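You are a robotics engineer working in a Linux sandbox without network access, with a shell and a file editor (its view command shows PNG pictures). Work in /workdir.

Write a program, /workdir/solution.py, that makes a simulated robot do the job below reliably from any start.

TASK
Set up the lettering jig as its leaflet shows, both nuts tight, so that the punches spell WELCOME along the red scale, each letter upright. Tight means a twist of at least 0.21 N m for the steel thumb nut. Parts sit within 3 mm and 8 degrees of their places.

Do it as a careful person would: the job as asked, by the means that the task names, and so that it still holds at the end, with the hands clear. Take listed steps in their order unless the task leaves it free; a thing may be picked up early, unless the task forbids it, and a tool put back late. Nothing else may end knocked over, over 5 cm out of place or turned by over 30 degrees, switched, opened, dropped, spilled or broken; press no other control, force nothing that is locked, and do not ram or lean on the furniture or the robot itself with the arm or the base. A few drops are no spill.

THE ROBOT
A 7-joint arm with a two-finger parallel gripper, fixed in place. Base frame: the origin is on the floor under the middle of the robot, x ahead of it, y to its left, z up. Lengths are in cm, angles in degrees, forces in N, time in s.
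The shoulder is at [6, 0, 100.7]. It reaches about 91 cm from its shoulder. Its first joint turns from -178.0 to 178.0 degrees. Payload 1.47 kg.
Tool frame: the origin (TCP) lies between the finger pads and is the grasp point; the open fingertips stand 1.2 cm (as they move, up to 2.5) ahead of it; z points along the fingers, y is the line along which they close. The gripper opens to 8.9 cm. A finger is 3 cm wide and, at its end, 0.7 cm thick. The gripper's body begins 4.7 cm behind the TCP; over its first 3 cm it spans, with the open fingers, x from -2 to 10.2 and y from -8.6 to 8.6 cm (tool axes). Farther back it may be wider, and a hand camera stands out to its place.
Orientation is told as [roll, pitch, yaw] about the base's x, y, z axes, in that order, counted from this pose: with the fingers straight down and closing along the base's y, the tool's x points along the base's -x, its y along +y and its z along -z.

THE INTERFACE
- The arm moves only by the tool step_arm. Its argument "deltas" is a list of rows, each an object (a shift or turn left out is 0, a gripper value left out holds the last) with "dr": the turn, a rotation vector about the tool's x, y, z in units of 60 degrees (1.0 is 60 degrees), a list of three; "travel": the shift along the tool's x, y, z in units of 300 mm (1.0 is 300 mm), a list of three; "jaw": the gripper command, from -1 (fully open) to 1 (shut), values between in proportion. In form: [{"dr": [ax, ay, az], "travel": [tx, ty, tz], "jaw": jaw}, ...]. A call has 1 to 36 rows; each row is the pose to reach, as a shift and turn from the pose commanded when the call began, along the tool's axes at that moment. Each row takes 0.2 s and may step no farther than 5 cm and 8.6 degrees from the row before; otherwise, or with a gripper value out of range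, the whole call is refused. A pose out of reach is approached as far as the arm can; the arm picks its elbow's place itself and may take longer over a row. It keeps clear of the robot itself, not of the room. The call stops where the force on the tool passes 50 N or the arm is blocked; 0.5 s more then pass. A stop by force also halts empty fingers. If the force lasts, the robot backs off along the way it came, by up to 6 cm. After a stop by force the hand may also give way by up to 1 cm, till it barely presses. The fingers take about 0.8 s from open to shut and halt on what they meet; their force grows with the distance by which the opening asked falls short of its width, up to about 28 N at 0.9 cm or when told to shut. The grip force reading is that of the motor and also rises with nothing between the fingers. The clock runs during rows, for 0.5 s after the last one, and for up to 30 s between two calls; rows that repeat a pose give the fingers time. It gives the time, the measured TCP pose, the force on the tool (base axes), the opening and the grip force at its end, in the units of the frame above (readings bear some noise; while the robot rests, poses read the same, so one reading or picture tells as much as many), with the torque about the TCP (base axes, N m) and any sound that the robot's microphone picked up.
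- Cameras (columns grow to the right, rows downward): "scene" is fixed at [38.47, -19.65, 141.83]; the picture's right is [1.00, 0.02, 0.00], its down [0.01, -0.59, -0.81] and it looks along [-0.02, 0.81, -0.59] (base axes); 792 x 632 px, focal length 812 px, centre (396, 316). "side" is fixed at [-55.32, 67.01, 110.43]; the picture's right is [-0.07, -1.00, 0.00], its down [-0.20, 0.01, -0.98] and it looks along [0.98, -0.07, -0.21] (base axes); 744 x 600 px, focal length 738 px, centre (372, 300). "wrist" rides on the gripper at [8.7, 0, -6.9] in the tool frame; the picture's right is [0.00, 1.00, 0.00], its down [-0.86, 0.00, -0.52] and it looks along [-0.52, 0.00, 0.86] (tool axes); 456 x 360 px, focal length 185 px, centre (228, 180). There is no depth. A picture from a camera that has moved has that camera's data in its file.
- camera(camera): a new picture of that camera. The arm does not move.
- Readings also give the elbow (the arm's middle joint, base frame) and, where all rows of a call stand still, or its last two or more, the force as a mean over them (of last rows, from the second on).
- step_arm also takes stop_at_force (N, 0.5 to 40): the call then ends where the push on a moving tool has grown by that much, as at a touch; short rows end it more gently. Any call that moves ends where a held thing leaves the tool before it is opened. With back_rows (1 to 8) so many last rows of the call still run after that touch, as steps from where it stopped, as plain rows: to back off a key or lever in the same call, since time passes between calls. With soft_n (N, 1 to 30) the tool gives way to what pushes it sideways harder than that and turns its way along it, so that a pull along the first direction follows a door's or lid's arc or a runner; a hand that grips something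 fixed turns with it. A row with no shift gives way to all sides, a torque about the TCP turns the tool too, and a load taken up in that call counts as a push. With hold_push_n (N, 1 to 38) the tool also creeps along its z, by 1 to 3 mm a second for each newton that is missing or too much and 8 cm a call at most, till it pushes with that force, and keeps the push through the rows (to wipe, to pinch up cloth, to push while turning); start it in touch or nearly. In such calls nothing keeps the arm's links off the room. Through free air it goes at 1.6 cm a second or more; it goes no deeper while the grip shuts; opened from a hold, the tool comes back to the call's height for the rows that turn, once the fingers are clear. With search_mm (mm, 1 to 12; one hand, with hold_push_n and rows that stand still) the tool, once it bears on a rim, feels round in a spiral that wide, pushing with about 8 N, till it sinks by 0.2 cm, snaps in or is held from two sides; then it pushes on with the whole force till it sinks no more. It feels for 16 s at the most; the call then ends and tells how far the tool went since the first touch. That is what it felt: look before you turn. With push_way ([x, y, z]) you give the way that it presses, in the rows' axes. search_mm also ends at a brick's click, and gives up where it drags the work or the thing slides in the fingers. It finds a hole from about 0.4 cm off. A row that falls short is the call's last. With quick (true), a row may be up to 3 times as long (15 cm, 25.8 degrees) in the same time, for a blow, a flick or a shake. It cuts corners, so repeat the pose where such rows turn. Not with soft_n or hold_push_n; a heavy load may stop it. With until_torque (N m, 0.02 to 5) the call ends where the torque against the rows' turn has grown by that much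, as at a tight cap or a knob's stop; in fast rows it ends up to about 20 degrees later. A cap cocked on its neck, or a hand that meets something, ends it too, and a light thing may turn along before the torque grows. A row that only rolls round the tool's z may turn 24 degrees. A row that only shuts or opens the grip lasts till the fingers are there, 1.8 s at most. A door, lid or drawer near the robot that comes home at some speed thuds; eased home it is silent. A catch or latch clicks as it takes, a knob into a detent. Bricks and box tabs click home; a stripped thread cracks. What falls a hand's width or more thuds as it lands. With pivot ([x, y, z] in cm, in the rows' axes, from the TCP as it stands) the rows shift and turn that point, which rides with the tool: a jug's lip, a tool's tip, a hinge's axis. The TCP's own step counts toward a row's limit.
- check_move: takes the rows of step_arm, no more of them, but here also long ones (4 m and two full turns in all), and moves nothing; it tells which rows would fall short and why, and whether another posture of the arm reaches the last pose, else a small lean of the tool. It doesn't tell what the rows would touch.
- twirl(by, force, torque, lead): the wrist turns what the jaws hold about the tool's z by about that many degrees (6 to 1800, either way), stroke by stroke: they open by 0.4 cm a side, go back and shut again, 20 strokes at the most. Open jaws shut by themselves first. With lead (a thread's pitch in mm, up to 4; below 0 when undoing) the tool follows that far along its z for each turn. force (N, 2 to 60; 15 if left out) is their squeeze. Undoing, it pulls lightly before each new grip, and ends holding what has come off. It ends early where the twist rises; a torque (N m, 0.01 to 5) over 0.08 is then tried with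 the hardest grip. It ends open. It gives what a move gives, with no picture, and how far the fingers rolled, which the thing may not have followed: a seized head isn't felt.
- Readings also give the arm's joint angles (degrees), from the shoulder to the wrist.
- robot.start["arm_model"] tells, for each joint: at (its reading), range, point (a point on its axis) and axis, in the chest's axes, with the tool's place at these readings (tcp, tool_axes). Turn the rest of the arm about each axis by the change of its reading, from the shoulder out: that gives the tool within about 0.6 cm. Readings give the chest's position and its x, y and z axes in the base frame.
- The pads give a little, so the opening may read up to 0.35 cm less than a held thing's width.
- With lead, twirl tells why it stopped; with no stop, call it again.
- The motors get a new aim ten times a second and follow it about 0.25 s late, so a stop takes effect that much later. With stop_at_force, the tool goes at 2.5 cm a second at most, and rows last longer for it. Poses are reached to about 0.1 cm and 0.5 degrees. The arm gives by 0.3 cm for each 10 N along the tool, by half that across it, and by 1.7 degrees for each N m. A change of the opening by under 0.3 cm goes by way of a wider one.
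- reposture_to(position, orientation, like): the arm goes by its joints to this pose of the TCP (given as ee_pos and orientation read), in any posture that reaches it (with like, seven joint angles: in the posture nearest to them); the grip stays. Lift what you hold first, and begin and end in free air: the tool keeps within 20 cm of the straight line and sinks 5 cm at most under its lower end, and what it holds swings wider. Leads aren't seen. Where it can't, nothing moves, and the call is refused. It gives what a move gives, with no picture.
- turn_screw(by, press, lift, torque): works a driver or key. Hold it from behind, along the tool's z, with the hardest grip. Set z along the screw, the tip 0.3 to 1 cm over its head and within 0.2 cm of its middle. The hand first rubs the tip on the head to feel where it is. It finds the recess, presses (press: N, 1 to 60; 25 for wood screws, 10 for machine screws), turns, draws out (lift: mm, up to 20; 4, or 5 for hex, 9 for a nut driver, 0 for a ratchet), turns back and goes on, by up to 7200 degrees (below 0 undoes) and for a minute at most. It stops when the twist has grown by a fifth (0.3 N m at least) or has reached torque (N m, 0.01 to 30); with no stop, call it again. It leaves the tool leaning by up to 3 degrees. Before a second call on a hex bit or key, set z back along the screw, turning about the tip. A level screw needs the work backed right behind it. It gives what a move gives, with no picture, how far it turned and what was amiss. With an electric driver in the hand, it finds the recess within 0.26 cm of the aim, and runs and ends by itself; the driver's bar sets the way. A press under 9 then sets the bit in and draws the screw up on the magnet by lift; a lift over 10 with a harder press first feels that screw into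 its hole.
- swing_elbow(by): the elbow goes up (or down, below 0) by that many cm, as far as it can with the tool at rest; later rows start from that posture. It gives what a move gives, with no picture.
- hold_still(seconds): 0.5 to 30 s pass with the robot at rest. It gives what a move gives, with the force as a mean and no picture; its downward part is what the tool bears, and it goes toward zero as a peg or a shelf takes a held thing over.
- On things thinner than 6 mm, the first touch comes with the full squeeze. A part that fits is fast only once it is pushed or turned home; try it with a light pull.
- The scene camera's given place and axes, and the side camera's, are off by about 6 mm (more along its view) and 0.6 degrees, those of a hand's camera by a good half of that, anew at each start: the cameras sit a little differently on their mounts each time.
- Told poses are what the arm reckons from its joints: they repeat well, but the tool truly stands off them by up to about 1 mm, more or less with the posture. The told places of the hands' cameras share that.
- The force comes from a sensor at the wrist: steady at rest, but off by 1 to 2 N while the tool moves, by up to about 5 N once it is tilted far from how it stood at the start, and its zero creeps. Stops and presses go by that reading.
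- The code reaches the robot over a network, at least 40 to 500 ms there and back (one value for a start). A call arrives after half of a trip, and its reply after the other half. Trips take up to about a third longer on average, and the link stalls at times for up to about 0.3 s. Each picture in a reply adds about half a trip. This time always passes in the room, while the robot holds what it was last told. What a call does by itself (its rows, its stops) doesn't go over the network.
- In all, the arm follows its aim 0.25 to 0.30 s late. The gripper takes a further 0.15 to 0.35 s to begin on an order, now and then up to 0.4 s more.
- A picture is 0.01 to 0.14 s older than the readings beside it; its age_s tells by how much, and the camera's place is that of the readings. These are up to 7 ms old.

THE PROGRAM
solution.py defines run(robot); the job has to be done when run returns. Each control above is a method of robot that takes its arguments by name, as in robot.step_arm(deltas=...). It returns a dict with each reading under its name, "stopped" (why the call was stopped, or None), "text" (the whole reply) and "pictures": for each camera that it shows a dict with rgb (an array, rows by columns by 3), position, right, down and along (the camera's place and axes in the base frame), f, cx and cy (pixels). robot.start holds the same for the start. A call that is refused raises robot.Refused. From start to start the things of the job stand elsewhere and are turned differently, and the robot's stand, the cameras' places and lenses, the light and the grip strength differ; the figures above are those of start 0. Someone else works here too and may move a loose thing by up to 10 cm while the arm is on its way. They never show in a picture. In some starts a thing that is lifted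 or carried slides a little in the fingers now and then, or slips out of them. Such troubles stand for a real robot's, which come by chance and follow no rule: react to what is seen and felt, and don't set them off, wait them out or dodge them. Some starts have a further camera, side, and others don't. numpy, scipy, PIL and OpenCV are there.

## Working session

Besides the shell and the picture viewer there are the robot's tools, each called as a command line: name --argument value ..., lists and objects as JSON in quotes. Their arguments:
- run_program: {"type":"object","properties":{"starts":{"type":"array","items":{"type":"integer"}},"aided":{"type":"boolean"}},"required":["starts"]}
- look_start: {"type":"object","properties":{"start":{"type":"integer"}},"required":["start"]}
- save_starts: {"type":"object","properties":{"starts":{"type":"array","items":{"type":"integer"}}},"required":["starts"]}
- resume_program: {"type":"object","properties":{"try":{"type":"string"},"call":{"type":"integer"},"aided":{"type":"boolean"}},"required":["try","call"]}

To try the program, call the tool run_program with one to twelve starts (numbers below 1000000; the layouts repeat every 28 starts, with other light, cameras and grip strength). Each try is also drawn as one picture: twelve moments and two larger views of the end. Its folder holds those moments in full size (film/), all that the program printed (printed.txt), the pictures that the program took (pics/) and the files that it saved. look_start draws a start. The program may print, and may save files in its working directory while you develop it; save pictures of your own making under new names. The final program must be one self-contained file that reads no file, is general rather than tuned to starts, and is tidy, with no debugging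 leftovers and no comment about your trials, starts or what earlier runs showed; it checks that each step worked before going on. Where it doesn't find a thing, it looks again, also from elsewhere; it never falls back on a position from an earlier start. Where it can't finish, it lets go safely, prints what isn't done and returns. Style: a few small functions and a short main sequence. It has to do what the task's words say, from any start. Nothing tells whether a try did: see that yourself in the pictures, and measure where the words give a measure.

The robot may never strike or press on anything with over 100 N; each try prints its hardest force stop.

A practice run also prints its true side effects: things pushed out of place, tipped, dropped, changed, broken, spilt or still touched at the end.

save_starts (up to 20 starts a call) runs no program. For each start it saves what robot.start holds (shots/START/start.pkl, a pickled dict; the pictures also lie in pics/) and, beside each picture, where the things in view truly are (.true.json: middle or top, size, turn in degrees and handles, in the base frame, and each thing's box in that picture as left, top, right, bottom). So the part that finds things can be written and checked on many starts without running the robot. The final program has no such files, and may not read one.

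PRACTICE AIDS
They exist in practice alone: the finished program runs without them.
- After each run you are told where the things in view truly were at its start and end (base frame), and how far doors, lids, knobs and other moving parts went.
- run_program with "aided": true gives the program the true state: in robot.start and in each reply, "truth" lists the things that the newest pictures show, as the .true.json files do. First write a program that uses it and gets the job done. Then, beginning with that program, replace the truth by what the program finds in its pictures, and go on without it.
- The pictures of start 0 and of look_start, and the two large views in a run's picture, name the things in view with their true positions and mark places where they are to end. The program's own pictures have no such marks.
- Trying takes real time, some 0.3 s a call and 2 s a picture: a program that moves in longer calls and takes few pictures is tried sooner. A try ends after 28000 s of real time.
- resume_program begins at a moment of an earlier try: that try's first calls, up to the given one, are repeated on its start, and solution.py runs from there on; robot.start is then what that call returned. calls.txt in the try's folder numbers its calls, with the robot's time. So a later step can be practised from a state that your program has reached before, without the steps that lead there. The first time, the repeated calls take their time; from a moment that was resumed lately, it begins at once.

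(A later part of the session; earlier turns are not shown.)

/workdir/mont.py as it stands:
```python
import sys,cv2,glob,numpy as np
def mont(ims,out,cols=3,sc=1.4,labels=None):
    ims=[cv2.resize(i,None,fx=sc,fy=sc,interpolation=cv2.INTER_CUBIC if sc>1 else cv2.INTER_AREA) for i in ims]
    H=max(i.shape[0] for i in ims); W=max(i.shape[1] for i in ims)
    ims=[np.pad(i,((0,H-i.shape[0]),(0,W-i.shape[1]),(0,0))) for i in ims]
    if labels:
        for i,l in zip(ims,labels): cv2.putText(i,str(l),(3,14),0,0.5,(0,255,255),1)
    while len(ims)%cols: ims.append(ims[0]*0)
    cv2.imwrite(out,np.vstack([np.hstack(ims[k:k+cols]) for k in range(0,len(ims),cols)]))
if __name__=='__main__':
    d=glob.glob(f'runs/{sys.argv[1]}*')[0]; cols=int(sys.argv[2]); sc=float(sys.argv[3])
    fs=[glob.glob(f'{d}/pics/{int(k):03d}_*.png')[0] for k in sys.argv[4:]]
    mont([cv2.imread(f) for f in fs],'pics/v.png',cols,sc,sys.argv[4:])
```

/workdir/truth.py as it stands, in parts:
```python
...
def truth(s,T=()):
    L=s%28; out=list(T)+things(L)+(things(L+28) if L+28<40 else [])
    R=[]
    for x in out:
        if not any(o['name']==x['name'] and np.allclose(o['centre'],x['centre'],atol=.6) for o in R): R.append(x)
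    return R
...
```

```bash
cd /workdir && cat src/3_fit.py src/4_find.py
```

```text
# ---------------------------------------------------------------- fitting shapes to pictures

LEVEL = (1, 1, 0.02, 0.02, 0.02, 5)
UPRIGHT = (1, 1, 1, 0.02, 0.02, 5)
LOOSE = (1, 1, 1, 20, 20, 20)
WARM_GREY = (0.03, 0.06)


class View:
    """A picture of the wrist camera with the pose that it was taken from."""

    def __init__(self, picture, arm):
        self.told = make_pose(np.column_stack([picture[k] for k in ("right", "down", "along")]), picture["position"])
        self.told[:3, :3] = Rotation.from_matrix(self.told[:3, :3]).as_matrix()
        self.tool, self.hand, self.arm = self.told @ inv(LENS), hand_solids(arm.gap)[[0, *range(3, 11)]], arm
        self.focal, self.centre = picture["f"], np.array([picture["cx"], picture["cy"]]) - 0.5
        self.image = cv2.GaussianBlur(np.sqrt(picture["rgb"].astype(np.float32) * 255), (0, 0), 0.6)
        chroma = -np.diff(np.log(self.image + 1))
        arm.casts.append(np.median(chroma, axis=(0, 1)))
        chroma += WARM_GREY - np.median(arm.casts, axis=0)
        self.hue, self.strength = bearing(chroma.transpose(2, 0, 1)), norm(chroma, axis=2)
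        self.brightness = self.image.mean(2) / np.percentile(self.image.mean(2), 80)
        self.cue = functools.cache(lambda shape: shape.cue(self).astype(np.float32))

    @property
    def camera(self):
        return self.told @ self.arm.lens_error

    def pixels(self, points):
        local = mapped(inv(self.camera), points)
        return self.focal * local[..., :2] / np.maximum(local[..., 2:], 0.1) + self.centre

    def colours(self, pixels):
        return cv2.remap(self.image, pixels.astype(np.float32), None, cv2.INTER_CUBIC)

    def cue_at(self, shape, grid):
        return cv2.remap(self.cue(shape), self.pixels(grid).astype(np.float32), None, cv2.INTER_LINEAR)

    def shows(self, points, others=()):
        """Which points lie in the picture and behind neither the hand nor one of the bodies."""
        eye = self.camera[:3, 3]
        seen = (np.abs(self.pixels(points) - self.centre) < self.centre - 4).all(1)
        seen &= ~hidden(points, eye, self.tool, self.hand, 0.06)
        for body in others:
            seen &= ~hidden(points, eye, body.pose, body.shape.solids)
        return seen


def visible_edges(view, body, others):
    """The points and tangents, in the body's frame, of the edges that the view shows clearly."""
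    eye = mapped(inv(body.pose), view.camera[:3, 3])
    edges = body.shape.edges_from(eye)
    rays = eye - edges[:, :3]
    widths = np.einsum("nfi,ni->nf", edges[:, 6:].reshape(-1, 2, 3), rays) * view.focal / (rays ** 2).sum(1)[:, None]
    edges = edges[(widths.max(1) > 0) & ((widths.min(1) <= 0) | (widths.min(1) > 3))]
    edges = edges[view.shows(mapped(body.pose, edges[:, :3]), [b for b in others if b is not body])]
    return edges[:, :3], edges[:, 3:6]


def match_edges(view, pose, points, tangents, radius):
    """For each edge sample: the picture's normal, where along it the nearest edge lies, and its strength."""
    at = view.pixels(mapped(pose, points))
    along = view.pixels(mapped(pose, points + 0.01 * tangents)) - at
    along /= norm(along, axis=1, keepdims=True) + 1e-9
    across = along[:, ::-1] * (-1, 1)
    steps = np.arange(-radius - 1, radius + 1.01, 0.5)
    strips = [view.colours((at + k * along)[:, None] + steps[:, None] * across[:, None]) for k in (-1, 0, 1)]
    profile = sum(strips) / 3
    slope = norm(profile[:, 2:] - profile[:, :-2], axis=2) - 0.5 * norm(strips[2] - strips[0], axis=2)[:, 1:-1]
    left, middle, right = slope[:, :-2], slope[:, 1:-1], slope[:, 2:]
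    peaks = np.maximum(middle, 0) * (middle > left) * (middle >= right)
    best = np.arange(len(at)), np.argmax(peaks * np.exp(-(steps[2:-2] / radius) ** 2), axis=1)
    fine = 0.25 * (left - right)[best] / np.minimum((left - 2 * middle + right)[best], -1e-6)
    return across, (across * at).sum(1) + steps[2:-2][best[1]] + np.clip(fine, -0.25, 0.25), peaks[best]


def edge_misfit(view, pose, points, across, found):
    """The misfit in pixels, and its slopes by a shift and turn of the body and of the camera."""
    relative = inv(view.camera) @ pose
    local = mapped(relative, points)
    flat = local[:, :2] / local[:, 2:]
    pull = view.focal / local[:, 2:] * np.column_stack([across, -(across * flat).sum(1)])
    on_body = pull @ relative[:3, :3]
    misfit = (across * (view.focal * flat + view.centre)).sum(1) - found
    return (misfit, np.hstack([on_body, np.radians(np.cross(points, on_body))]),
            -np.hstack([pull, np.radians(np.cross(local, pull))]))


def fit(bodies, views, freedom, others=(), radii=(7, 5, 3, 2), lens=None):
    """Moves the bodies, and with lens also the camera's mount, till their edges lie on those in the views.

    freedom and lens tell how far each shift and turn is expected to be off. The result is, for each body,
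    the share of its visible edges that the pictures confirm.
    """
    arm = views[0].arm
    starts = [body.pose for body in bodies] + [arm.lens_error]
    spread = np.concatenate([np.broadcast_to(freedom, (len(bodies), 6)).ravel(), lens or np.full(6, 1e-6)])
    change = np.zeros((len(starts), 6))
    for radius in radii:
        matches = []
        for (k, body), view in itertools.product(enumerate(bodies), views):
            points, tangents = visible_edges(view, body, others)
            if len(points):
                matches.append((k, view, points, *match_edges(view, body.pose, points, tangents, radius)))
        for _ in range(3):
            normal, gradient = np.diag(spread ** -2.0), change.ravel() / spread ** 2
            confirmed = np.zeros((len(bodies), 2))
            for k, view, points, across, found, strength in matches:
                misfit, by_body, by_lens = edge_misfit(view, bodies[k].pose, points, across, found)
                slopes = np.zeros((len(points), len(spread)))
                slopes[:, 6 * k:6 * k + 6], slopes[:, -6:] = by_body, by_lens
                weight = np.clip(strength / 20 - 0.15, 0, 1) / (1 + (4 * misfit / radius) ** 2)
                normal += slopes.T @ (weight[:, None] * slopes)
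                gradient += slopes.T @ (weight * misfit)
                confirmed[k] += (np.clip(strength / 6 - 0.4, 0, 1) * (np.abs(misfit) < 0.9)).sum(), len(points)
            change -= np.linalg.solve(normal, gradient).reshape(-1, 6)
            poses = [start @ shift(*c[:3]) @ turn(*c[3:]) for start, c in zip(starts, change)]
            for body, pose in zip(bodies, poses):
                body.pose = pose
            if lens:
                arm.lens_error = poses[-1]
    return confirmed[:, 0] / np.maximum(confirmed[:, 1], 25 * min(len(views), 3))


# ---------------------------------------------------------------- finding things

def level_grid(half_x, half_y, step):
    xs, ys = (step * np.arange(-round(h / step), round(h / step) + 1) for h in (half_x, half_y))
    return np.stack([*np.meshgrid(xs, ys), np.zeros((len(ys), len(xs)))], axis=-1)


def stencil(half_x, half_y, yaw, step):
    """A filter that weighs a turned patch against the rim round it."""
    rim = np.clip(0.4 * half_y, 0.7, 2)
    reach = np.hypot(half_x, half_y) + rim
    outside = (np.abs(mapped(turn(z=-yaw), level_grid(reach, reach, step))[..., :2]) - (half_x, half_y)).max(2)
    patch, border = outside <= 0, (outside > 0.3 * rim) & (outside <= rim)
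    return patch / patch.sum() - border / border.sum()


def mean_cue(shape, views, grid, others):
    """What the views that show a grid of points say of the shape's cue there."""
    total, weights, coarse = 0, 0.3, grid[2::5, 2::5]
    nearest = min(view.camera[2, 3] for view in views) - grid[0, 0, 2]
    for view in views:
        weight = np.minimum(1, 1.3 * nearest / norm(coarse - view.camera[:3, 3], axis=2)) ** 3
        weight *= view.shows(coarse.reshape(-1, 3), others).reshape(weight.shape)
        weight = cv2.resize(weight, grid.shape[1::-1])
        total, weights = total + weight * view.cue_at(shape, grid), weights + weight
    return total / weights


def proposals(shape, views, area, others, count):
    """The likeliest level poses of the shape's mark; the area is a pose on the bench and two half sizes."""
    frame, *half = area
    step = np.clip(shape.mark[4] / 3, 0.15, 0.6)
    peaks = []
    for height in shape.heights:
        grid = mapped(frame @ shift(z=height), level_grid(*half, step))
        plan = mean_cue(shape, views, grid, others)
        for yaw in [0] if shape.round else range(0, 180, 5 if shape.mark[3] > 3 else 20):
            response = cv2.filter2D(plan, -1, stencil(*shape.mark[3:], yaw, step))
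            best = (response > max(0.08, 0.2 * response.max())) & (response == cv2.dilate(response, np.ones((9, 9))))
            peaks += [(score, yaw, place) for score, place in zip(response[best], grid[best])]
    poses = []
    for _, yaw, place in sorted(peaks, key=lambda peak: -peak[0]):
        if len(poses) < count and all(norm(place - pose[:3, 3]) > 2 for pose in poses):
            poses.append(level_pose(place, heading(frame) + yaw))
    return poses


def tint(body, views, others):
    """How well the body's mark shows its cue."""
    x, y, z, half_x, half_y = body.shape.mark
    patch = level_grid(1, 1, 0.25) * 0.6 * (half_x, half_y, 0)
    if body.shape.half[2] > body.shape.half[0]:
        patch = patch[..., ::-1] * (1, 1, 0.7) - 0.9 * UP
    patch = mapped(body.pose @ shift(x, y, z), patch)
    others = [other for other in others if other is not body]
    values = np.concatenate([view.cue_at(body.shape, patch).ravel()[view.shows(patch.reshape(-1, 3), others)]
                             for view in views])
    return values.sum() / max(len(values), 40)


def rating(body, views, freedom, others, radii=(5, 3, 2)):
    """Fits the body, and tells how well the views bear out its edges and its colour."""
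    return fit([body], views, freedom, others, radii)[0] * min(1, 2 * tint(body, views, others))


def could_rest(body, others):
    """Whether the body neither sinks into the others nor floats over them."""
    depths = sinkage(mapped(body.pose, body.shape.points), others)
    return not others or (np.percentile(depths, 90) < 0.35 and depths.max() > -1.4)


def best_of(bodies, views, freedom, others):
    """Of several guesses at one thing, the rating and the body that the views bear out best."""
    place = bodies[0].place
    views = sorted(views, key=lambda view: norm(view.camera[:3, 3] - place) + 99 * (not view.shows(place[None])[0]))[:4]
    near = [other for other in others if inside(place, other, 3 + 2 * bodies[0].shape.half.max())]
    bodies = sorted(bodies, key=lambda body: -rating(body, views, freedom, near, (6,)))[:4]
    return max(((rating(body, views, freedom, near) * could_rest(body, near), body) for body in bodies),
               key=lambda pair: pair[0])


def find(shapes, views, area, others=(), freedom=LOOSE, count=3):
    """The things of these shapes in the area that aren't among the others: ratings and bodies, the best first."""
    rated = [best_of([Body(shape, mark @ stance @ inv(shift(*marked.mark[:3])))
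                      for shape in shapes for stance in shape.stances], views, freedom, others)
             for marked in shapes for mark in proposals(marked, views, area, others, count)]
    found = []
    for score, body in sorted(rated, key=lambda pair: -pair[0]):
        if score > 0.3 and not any(inside(body.place, other, 1) for _, other in found):
            found.append((score, body))
    return found


def read_letter(punch, views):
    """How well the punch's head shows its letter, underlined and upright, for each quarter turn of its frame."""
    glyph = np.zeros((200, 200), np.uint8)
    cv2.putText(glyph, punch.shape.letter, (30, 160), cv2.FONT_HERSHEY_SIMPLEX, 5, 255, 18)
    x, y, width, height = cv2.boundingRect(glyph)
    half = min(round(9 * width / height), 11)
    sample = np.ones((27, 25), np.float32)
    sample[3:21, 12 - half:13 + half] -= cv2.resize(glyph[y:y + height, x:x + width], (2 * half + 1, 18),
                                                    interpolation=cv2.INTER_AREA) / 255
    sample[24:26, 4:21] = 0
    sample = cv2.GaussianBlur(sample, (0, 0), 1.3)
    scores = np.zeros(4)
    for quarter, view in itertools.product(range(4), views):
        head = mapped(punch.pose @ turn(z=90 * quarter) @ shift(z=3.6), level_grid(0.62, 0.64, 0.04)[::-1])
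        scores[quarter] += cv2.matchTemplate(view.colours(view.pixels(head)).mean(2), sample, cv2.TM_CCOEFF_NORMED).max()
    return scores / len(views)
```

```bash
cd /workdir; cat mk.sh dev.py body.py body_insert.py
```

```text
cd /workdir; cat src/*.py dev.py body.py > solution.py; python3 -m py_compile solution.py


# ---- development helpers
import pickle, time
np.set_printoptions(precision=2, suppress=True, linewidth=160)
def draw(view, bodies, name=None, others=(), sc=2):
    im = cv2.resize(np.clip(view.image ** 2 / 255, 0, 255).astype(np.uint8)[..., ::-1], None, fx=sc, fy=sc, interpolation=cv2.INTER_CUBIC)
    for b in bodies:
        P, _ = visible_edges(view, b, others)
        for p in view.pixels(mapped(b.pose, P)):
            cv2.circle(im, tuple(((p + .5) * sc - .5).round().astype(int).tolist()), 1, (0, 255, 0), -1)
    if name: cv2.imwrite(name, im)
    return im
def six(T): return np.r_[T[:3, 3], turn_of(T)].round(2)
def run(robot):
    w=Workplace(robot); a=w.arm; log=[]; tag=['survey']; cam=robot.camera; T=[]
    class R:
        start=robot.start
        def __getattr__(s,k): return getattr(robot,k)
        def camera(s,**k):
            r=robot.camera(**k); log.append((tag[0],r['pictures']['wrist'],a.gap)); T.extend(r['truth']); return r
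    a.robot=R(); t0=time.process_time()
    views=w.survey(robot.start['pictures']['scene'])
    print(six(a.lens_error),six(w.anvil.pose),six(w.board.pose),time.process_time()-t0)
    U=[]
    for t in T:
        if any(k in t['name'] for k in('nut','spacer')) and not any(norm(np.subtract(t['centre'],u['centre']))<.6 for u in U): U.append(t)
    for k,t in enumerate(U):
        tag[0]=(t['name'],t['centre'],t['tilt']); w.look_at(np.array(t['centre']),15,ROUND_ABOUT)
    pickle.dump((log,T,a.lens_error,w.anvil.pose,w.board.pose),open('log.pkl','wb'))
def short(t): return ' | '.join(l for l in t.split('\n') if not l.startswith(('t:','ee_pos','orientation','joint','elbow','chest')))
def run(robot):
    a=Arm(robot)
    A=Body(ANVIL,level_pose((21.245,57.343,74.9),-45.08)); B=Body(BOARD,level_pose((43.149,29.025,74.4),-45.05))
    P=Body(PLATE,level_pose((32.8,30.024,75.95),-45.05)); G=Body(BAR,level_pose((30.673,24.78,74.8),-43.55))
    S=[Body(SPACER,B.pose@shift(10.2,-3,1.1)),Body(SPACER,B.pose@shift(-6.6,-.3,1.1))]
    a.lens_error=shift(.039,-.184,.678)@turn(-.112,-.081,.264)
    n=[0]
    def snap(v,bs,others=()):
        n[0]+=1; draw(v,bs,'a%d.png'%n[0],others)
    def go(T,**k):
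        hi=lambda T: shift(z=max(0,89-T[2,3]))@T
        a.move(hi(a.aim),hi(T),T,**k)
    def pick(b,grip,gap,free):
        go(shift(z=3)@b.pose@grip,gap=gap); v=a.look(); print(b.shape.name,fit([b],[v],free),six(b.pose)); snap(v,[b])
        print(a.feel(b.pose@grip,4,pace=1)); a.set_gap(0); a.look(); H=inv(a.tool)@b.pose; print('gap',a.gap,a.force)
        a.move(shift(z=4)@a.aim,pace=1.5); return H
    def put(b,H,W,free,others):
        top=shift(z=A.pose[2,3]+STUD_TOP+b.shape.half[2]-W[2,3])@W
        go(shift(z=.8)@top@inv(H))
        if a.stopped or a.gap<1:
            print('lost',a.stopped); a.move(shift(z=5)@a.aim,gap=4); a.move(shift(z=10)@a.aim); r=robot.camera(camera='wrist'); a.move(shift(z=-10)@a.aim)
            T=[t for t in r['truth'] if b.shape.name in t['name'] and t['centre'][2]<76.5]; print(T)
            t=min(T,key=lambda t:norm((t['centre']-a.tool[:3,3])[:2])); b.pose=level_pose(t['centre'],heading(b.pose)); return False
        v=a.look(); b.pose=a.tool@H
        print('held',fit([b],[v],free),six(inv(a.tool@H)@b.pose)); H=inv(a.tool)@b.pose; snap(v,[b,A],others+[b])
        a.move(shift(z=.3)@top@inv(H)); a.look(); print('off',six(inv(top)@a.tool@H))
        for k in range(4):
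            print('feel',a.feel(shift(z=-.3-(inv(W)@a.tool@H)[2,3])@a.aim,4),six(inv(W)@a.tool@H),a.force,a.torque)
            if b.shape is NUT: return True
            if (inv(W)@a.tool@H)[2,3]<.3: break
            a.read(robot.step_arm(deltas=[{}]*3,hold_push_n=6,search_mm=2.5)); print(short(a.text),six(inv(W)@a.tool@H))
            if (inv(W)@a.tool@H)[2,3]<.3: break
        a.set_gap(a.gap+1); a.move(shift(z=6)@a.aim); b.pose=W
        v=a.look(); print('after',fit([b],[v],LOOSE),six(inv(W)@b.pose)); snap(v,[b,A],others+[b]); b.pose=W; return True
    a.repose(hand_pose((35,40,100),-45))
    H=pick(P,shift(0,0,-.25)@turn(x=180)@shift(0,0,-tip_length(3.6)),4.8,LEVEL)
    put(P,H,A.pose@shift(0,0,1.05),(.5,.3,.3,3,3,3),[])
    for s,x in zip(S,STUDS):
        s.pose=level_pose(s.place,45)
        while not put(s,pick(s,shift(0,0,-.5)@turn(x=180)@shift(0,0,-tip_length(2.2)),3.6,(1,1,.02,.02,.02,.02)),A.pose@shift(x,0,1.9)@turn(z=90),(.3,.1,.05,1,1,.01),[P]): pass
    H=pick(G,shift(0,0,-.6)@turn(x=180)@shift(0,0,-tip_length(3.2)),4.0,LEVEL)
    put(G,H,A.pose@shift(0,0,3.4),(.5,.3,.3,3,3,3),[P])
    N=Body(NUT,level_pose((40.3,17.0,74.8),45))
    go(hand_pose(N.place+(0,0,7),45),gap=4.5); v1=a.look(); go(hand_pose(N.place+(0,0,7),-45)); v2=a.look()
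    print('nut',fit([N],[v1,v2],LOOSE),six(N.pose),tilt(N.pose)); snap(v1,[N]); snap(v2,[N])
    H=pick(N,shift(0,0,-.3)@turn(x=180)@shift(0,0,-tip_length(2.7)),4.2,(.1,.1,.1,1,1,.02))
    put(N,H,A.pose@shift(9.4,0,4.8)@turn(z=90),(.15,.1,.15,1,5,.01),[P,G])
```

```bash
cd /workdir && cat lib.py logs.py truth.py close.py t13.py; ls runs; ls runs/023 | head -5; ls shots/0 shots/0/*
```

```text
import glob, json, os
exec(''.join(open(f).read() for f in sorted(glob.glob('/workdir/src/*.py'))) + open('/workdir/dev.py').read())
from mont import mont
class FakeArm:
    def __init__(s, lens=np.eye(4), gap=8.88): s.lens_error=lens; s.gap=gap; s.casts=[]
def picture(path):
    j=json.load(open(path.replace('.png','.json'))); j['rgb']=cv2.imread(path)[...,::-1]; return j
from lib import *
def logs():
    out={}
    for f in sorted(glob.glob('/workdir/runs/02[0-2]_start*/log.pkl')):
        out[int(f.split('start')[1].split('/')[0])]=f
    return out
def load(s):
    return pickle.load(open(logs()[s],'rb'))
from logs import *
from tab import things
SH={'plate':PLATE,'bar':BAR,'spacer':SPACER,'nut':NUT}
def truth(s,T=()):
    L=s%28; out=list(T)+things(L)+(things(L+28) if L+28<40 else [])
    R=[]
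    for x in out:
        if not any(o['name']==x['name'] and np.allclose(o['centre'],x['centre'],atol=.6) for o in R): R.append(x)
    return R
def pick(R,key): return [x for x in R if key in x['name'] and not(key=='punch' and 'board' in x['name'])]
from truth import *
def closes(first=0):
    for f in sorted(glob.glob('/workdir/runs/023_start*/log.pkl'))[first:]:
        s=int(f.split('start')[1].split('/')[0]); log,T,L,A,B=pickle.load(open(f,'rb')); arm=FakeArm(L)
        V=[(t,View(p,arm)) for t,p,g in log]
        w=Workplace.__new__(Workplace); w.arm=arm; w.anvil=Body(ANVIL,A); w.board=Body(BOARD,B); w.mounted=[]; w.load=None; w.furnish()
        w.loose=[Body(SPARE_PUNCH,B@shift(u,7,4)) for u in RACK_SLOTS]
        G={}
        for t,v in V:
            if t!='survey': G.setdefault((t[0],tuple(t[1]),t[2]),[]).append(v)
        yield s,w,[v for t,v in V if t=='survey'][4:],G,T
from close import *
from multiprocessing import Pool
def job(k):
    s,w,SV,G,T=next(closes(k)); o=''; t0=time.time(); B=w.board.pose; R=truth(s,T)
    known=w.things(); area=w.area(mapped(B,(-10,1,0)),45,18)
    for shapes,keys,n,cnt in (([PLATE],['plate'],1,2),([BAR],['bar'],1,2),(RINGS,['nut','spacer'],4,8)):
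        F=find(shapes,SV,area,known,LOOSE,cnt); o+=' |'
        for k,(r,b) in enumerate(F[:n+2]):
            x=min([x for key in keys for x in pick(R,key)],key=lambda x:norm(b.place-x['centre'])); e=norm(b.place-x['centre'])
            o+=' %s%.2f(%s)'%(b.shape.name[0],r,'%s%.1f t%d/%d'%('' if b.shape.name[-3:] in x['name'] else 'WRONG',e,tilt(b.pose),x['tilt']) if e<1.5 else ('X' if k<n else '')+'%d,%d'%tuple(mapped(inv(B),b.place)[:2]))
        known+=[b for r,b in F[:n]]
    return '%d%s %.0fs'%(s,o,time.time()-t0)
if __name__=='__main__':
    for o in Pool(2).map(job,range(12)): print(o)
003_start23
004_start0
005_start8
006_start8
007_start8
008_start5
009_start5
010_start5
011_start5
012_start5
013_start5
014_start5
015_start5
016_start5
017_start5
018_start5
019_start5
020_start0
020_start9
021_start29
021_start30
021_start31
021_start32
021_start33
021_start34
021_start35
021_start36
021_start38
021_start39
021_start40
021_start41
022_start30
022_start31
022_start33
022_start36
022_start39
022_start40
022_start42
022_start43
022_start44
022_start45
023_start46
023_start47
023_start48
023_start49
023_start50
023_start51
023_start52
023_start53
023_start54
023_start55
023_start57
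023_start60
shots/0/start.pkl

shots/0:
pics
start.pkl

shots/0/pics:
000_scene.json
000_scene.png
000_scene.true.json
000_side.json
000_side.png
000_side.true.json
000_wrist.json
000_wrist.png
000_wrist.true.jsonls: cannot access 'runs/023': No such file or directory
```

View /workdir/start0/pics/000_scene.png

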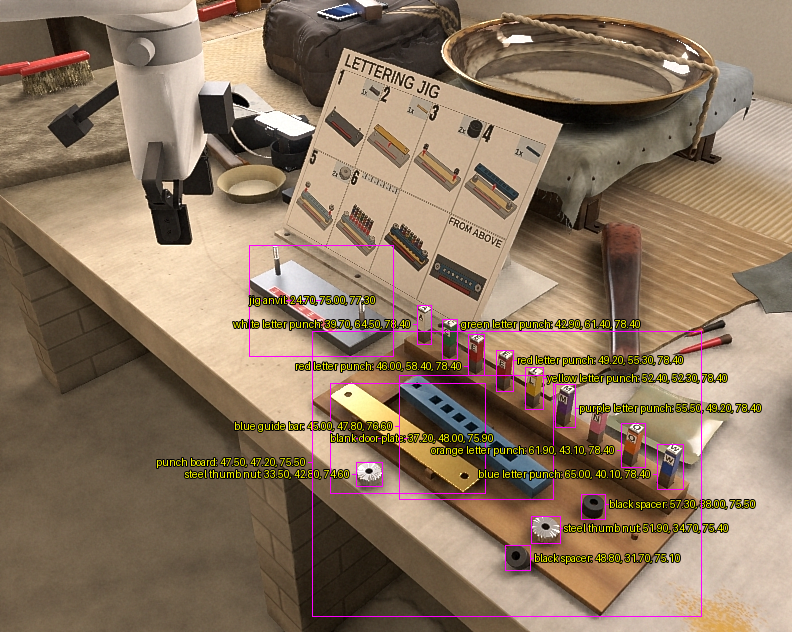

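```bash
cd /workdir && cat tab.py; python3 -c "
from truth import *
for x in truth(22): print(x)
"; cat runs/023_start50/printed.txt | tail -30 | cut -c1-600; ls runs/023_start50
```

```text
import pickle,json,numpy as np,glob
def things(i):
    out=[]
    for c in ['scene','wrist','side']:
        try: t=json.load(open(f'/workdir/shots/{i}/pics/000_{c}.true.json'))['things']
        except: continue
        for x in t:
            if not any(o['name']==x['name'] and np.allclose(o['centre'],x['centre'],atol=.3) for o in out): out.append(x)
    return out
if __name__=='__main__':
  for i in range(28):
    T=things(i)
    if i+28<40:
        for x in things(i+28):
            if not any(o['name']==x['name'] and np.allclose(o['centre'],x['centre'],atol=.5) for o in T): T.append(x)
    p=[x for x in T if x['name']=='blank door plate'][0]
    P=[x for x in T if 'punch' in x['name'] and 'letter' in x['name']]
    g=[x for x in P if 'green' in x['name']][0]; b=[x for x in P if 'blue' in x['name']][0]
    u=np.array(b['centre'][:2])-g['centre'][:2]; u/=np.linalg.norm(u); v=np.array([-u[1],u[0]])
    yaw=np.degrees(np.arctan2(u[1],u[0]))
    o=np.array(g['centre'][:2])+u*13.2-v*7
    bb=[x for x in T if x['name']=='punch board']
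    print(i,'o',o.round(1),'yaw %.1f'%yaw, [(x['centre'],x['yaw']) for x in bb])
    s=''
    for x in sorted(T,key=lambda x:x['name']):
        if 'letter' in x['name'] and i>0: continue
        d=np.array(x['centre'][:2])-o
        s+='%s(%.1f,%.1f,%.1f y%d t%d) '%(x['name'].split()[-1][:5] if 'letter' not in x['name'] else x['name'][:6],d@u,d@v,x['centre'][2]-74,(x.get('yaw',yaw)-yaw+180)%360-180,x.get('tilt',-1))
    print('    ',s)
{'name': 'blank door plate', 'centre': [36.3, 40.6, 75.9], 'size': [21.6, 3.6, 0.3], 'yaw': -45.0, 'tilt': 0, 'foot_top_z': [75.8, 76.1], 'box': [342, 390, 506, 501]}
{'name': 'blue guide bar', 'centre': [43.7, 47.0, 76.2], 'size': [21.6, 3.2, 1.6], 'yaw': -45.0, 'tilt': 24, 'foot_top_z': [74.8, 77.6], 'box': [404, 354, 566, 452]}
{'name': 'black spacer', 'centre': [49.3, 31.6, 75.5], 'size': [2.2, 2.2, 1.4], 'yaw': 79.0, 'tilt': 0, 'foot_top_z': [74.8, 76.2], 'box': [538, 490, 560, 516]}
{'name': 'black spacer', 'centre': [59.9, 26.7, 75.5], 'size': [2.2, 2.2, 1.4], 'yaw': -45.0, 'tilt': 0, 'foot_top_z': [74.8, 76.2], 'box': [652, 525, 678, 552]}
{'name': 'green letter punch', 'centre': [42.3, 53.9, 78.4], 'size': [1.2, 1.2, 7.2], 'yaw': -45.0, 'tilt': 0, 'foot_top_z': [74.8, 82.0], 'box': [457, 322, 472, 363]}
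{'name': 'red letter punch', 'centre': [45.4, 50.8, 78.4], 'size': [1.2, 1.2, 7.2], 'yaw': -45.0, 'tilt': 0, 'foot_top_z': [74.8, 82.0], 'box': [484, 336, 501, 378]}
{'name': 'red letter punch', 'centre': [48.5, 47.7, 78.4], 'size': [1.2, 1.2, 7.2], 'yaw': -45.0, 'tilt': 0, 'foot_top_z': [74.8, 82.0], 'box': [513, 352, 531, 395]}
{'name': 'yellow letter punch', 'centre': [51.6, 44.6, 78.4], 'size': [1.2, 1.2, 7.2], 'yaw': -45.0, 'tilt': 0, 'foot_top_z': [74.8, 82.0], 'box': [544, 368, 563, 412]}
{'name': 'purple letter punch', 'centre': [54.7, 41.5, 78.4], 'size': [1.2, 1.2, 7.2], 'yaw': -45.0, 'tilt': 0, 'foot_top_z': [74.8, 82.0], 'box': [577, 386, 597, 430]}
{'name': 'orange letter punch', 'centre': [60.9, 35.2, 78.4], 'size': [1.2, 1.2, 7.2], 'yaw': -45.0, 'tilt': 0, 'foot_top_z': [74.8, 82.0], 'box': [647, 423, 671, 470]}
{'name': 'blue letter punch', 'centre': [64.1, 32.1, 78.4], 'size': [1.2, 1.2, 7.2], 'yaw': -45.0, 'tilt': 0, 'foot_top_z': [74.8, 82.0], 'box': [685, 444, 711, 492]}
{'name': 'steel thumb nut', 'centre': [47.0, 24.4, 75.0], 'size': [2.9, 2.9, 1.3], 'yaw': -151.0, 'tilt': 29, 'foot_top_z': [73.5, 76.4], 'box': [520, 547, 551, 579]}
{'name': 'steel thumb nut', 'centre': [53.3, 24.9, 75.4], 'size': [2.9, 2.9, 1.3], 'yaw': 124.0, 'tilt': 0, 'foot_top_z': [74.8, 76.1], 'box': [586, 539, 617, 568]}
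{'name': 'jig anvil', 'centre': [24.7, 67.9, 77.3], 'size': [22.6, 8.0, 6.7], 'yaw': -45.0, 'tilt': 0, 'foot_top_z': [74.0, 80.7], 'box': [256, 250, 407, 362]}
{'name': 'white letter punch', 'centre': [39.2, 57.0, 78.4], 'size': [1.2, 1.2, 7.2], 'yaw': -45.0, 'tilt': 0, 'foot_top_z': [74.8, 82.0], 'box': [430, 308, 444, 348]}
[ 0.05 -0.1  -0.72 -0.05  0.11 -0.33] [ 24.91  67.83  75.01  -0.    -0.01 -45.17] [ 46.81  39.5   74.58  -0.01  -0.01 -45.03] 4.8489977269999995
calls.txt
film
film.png
log.pkl
pics
printed.txt
solution.py
```

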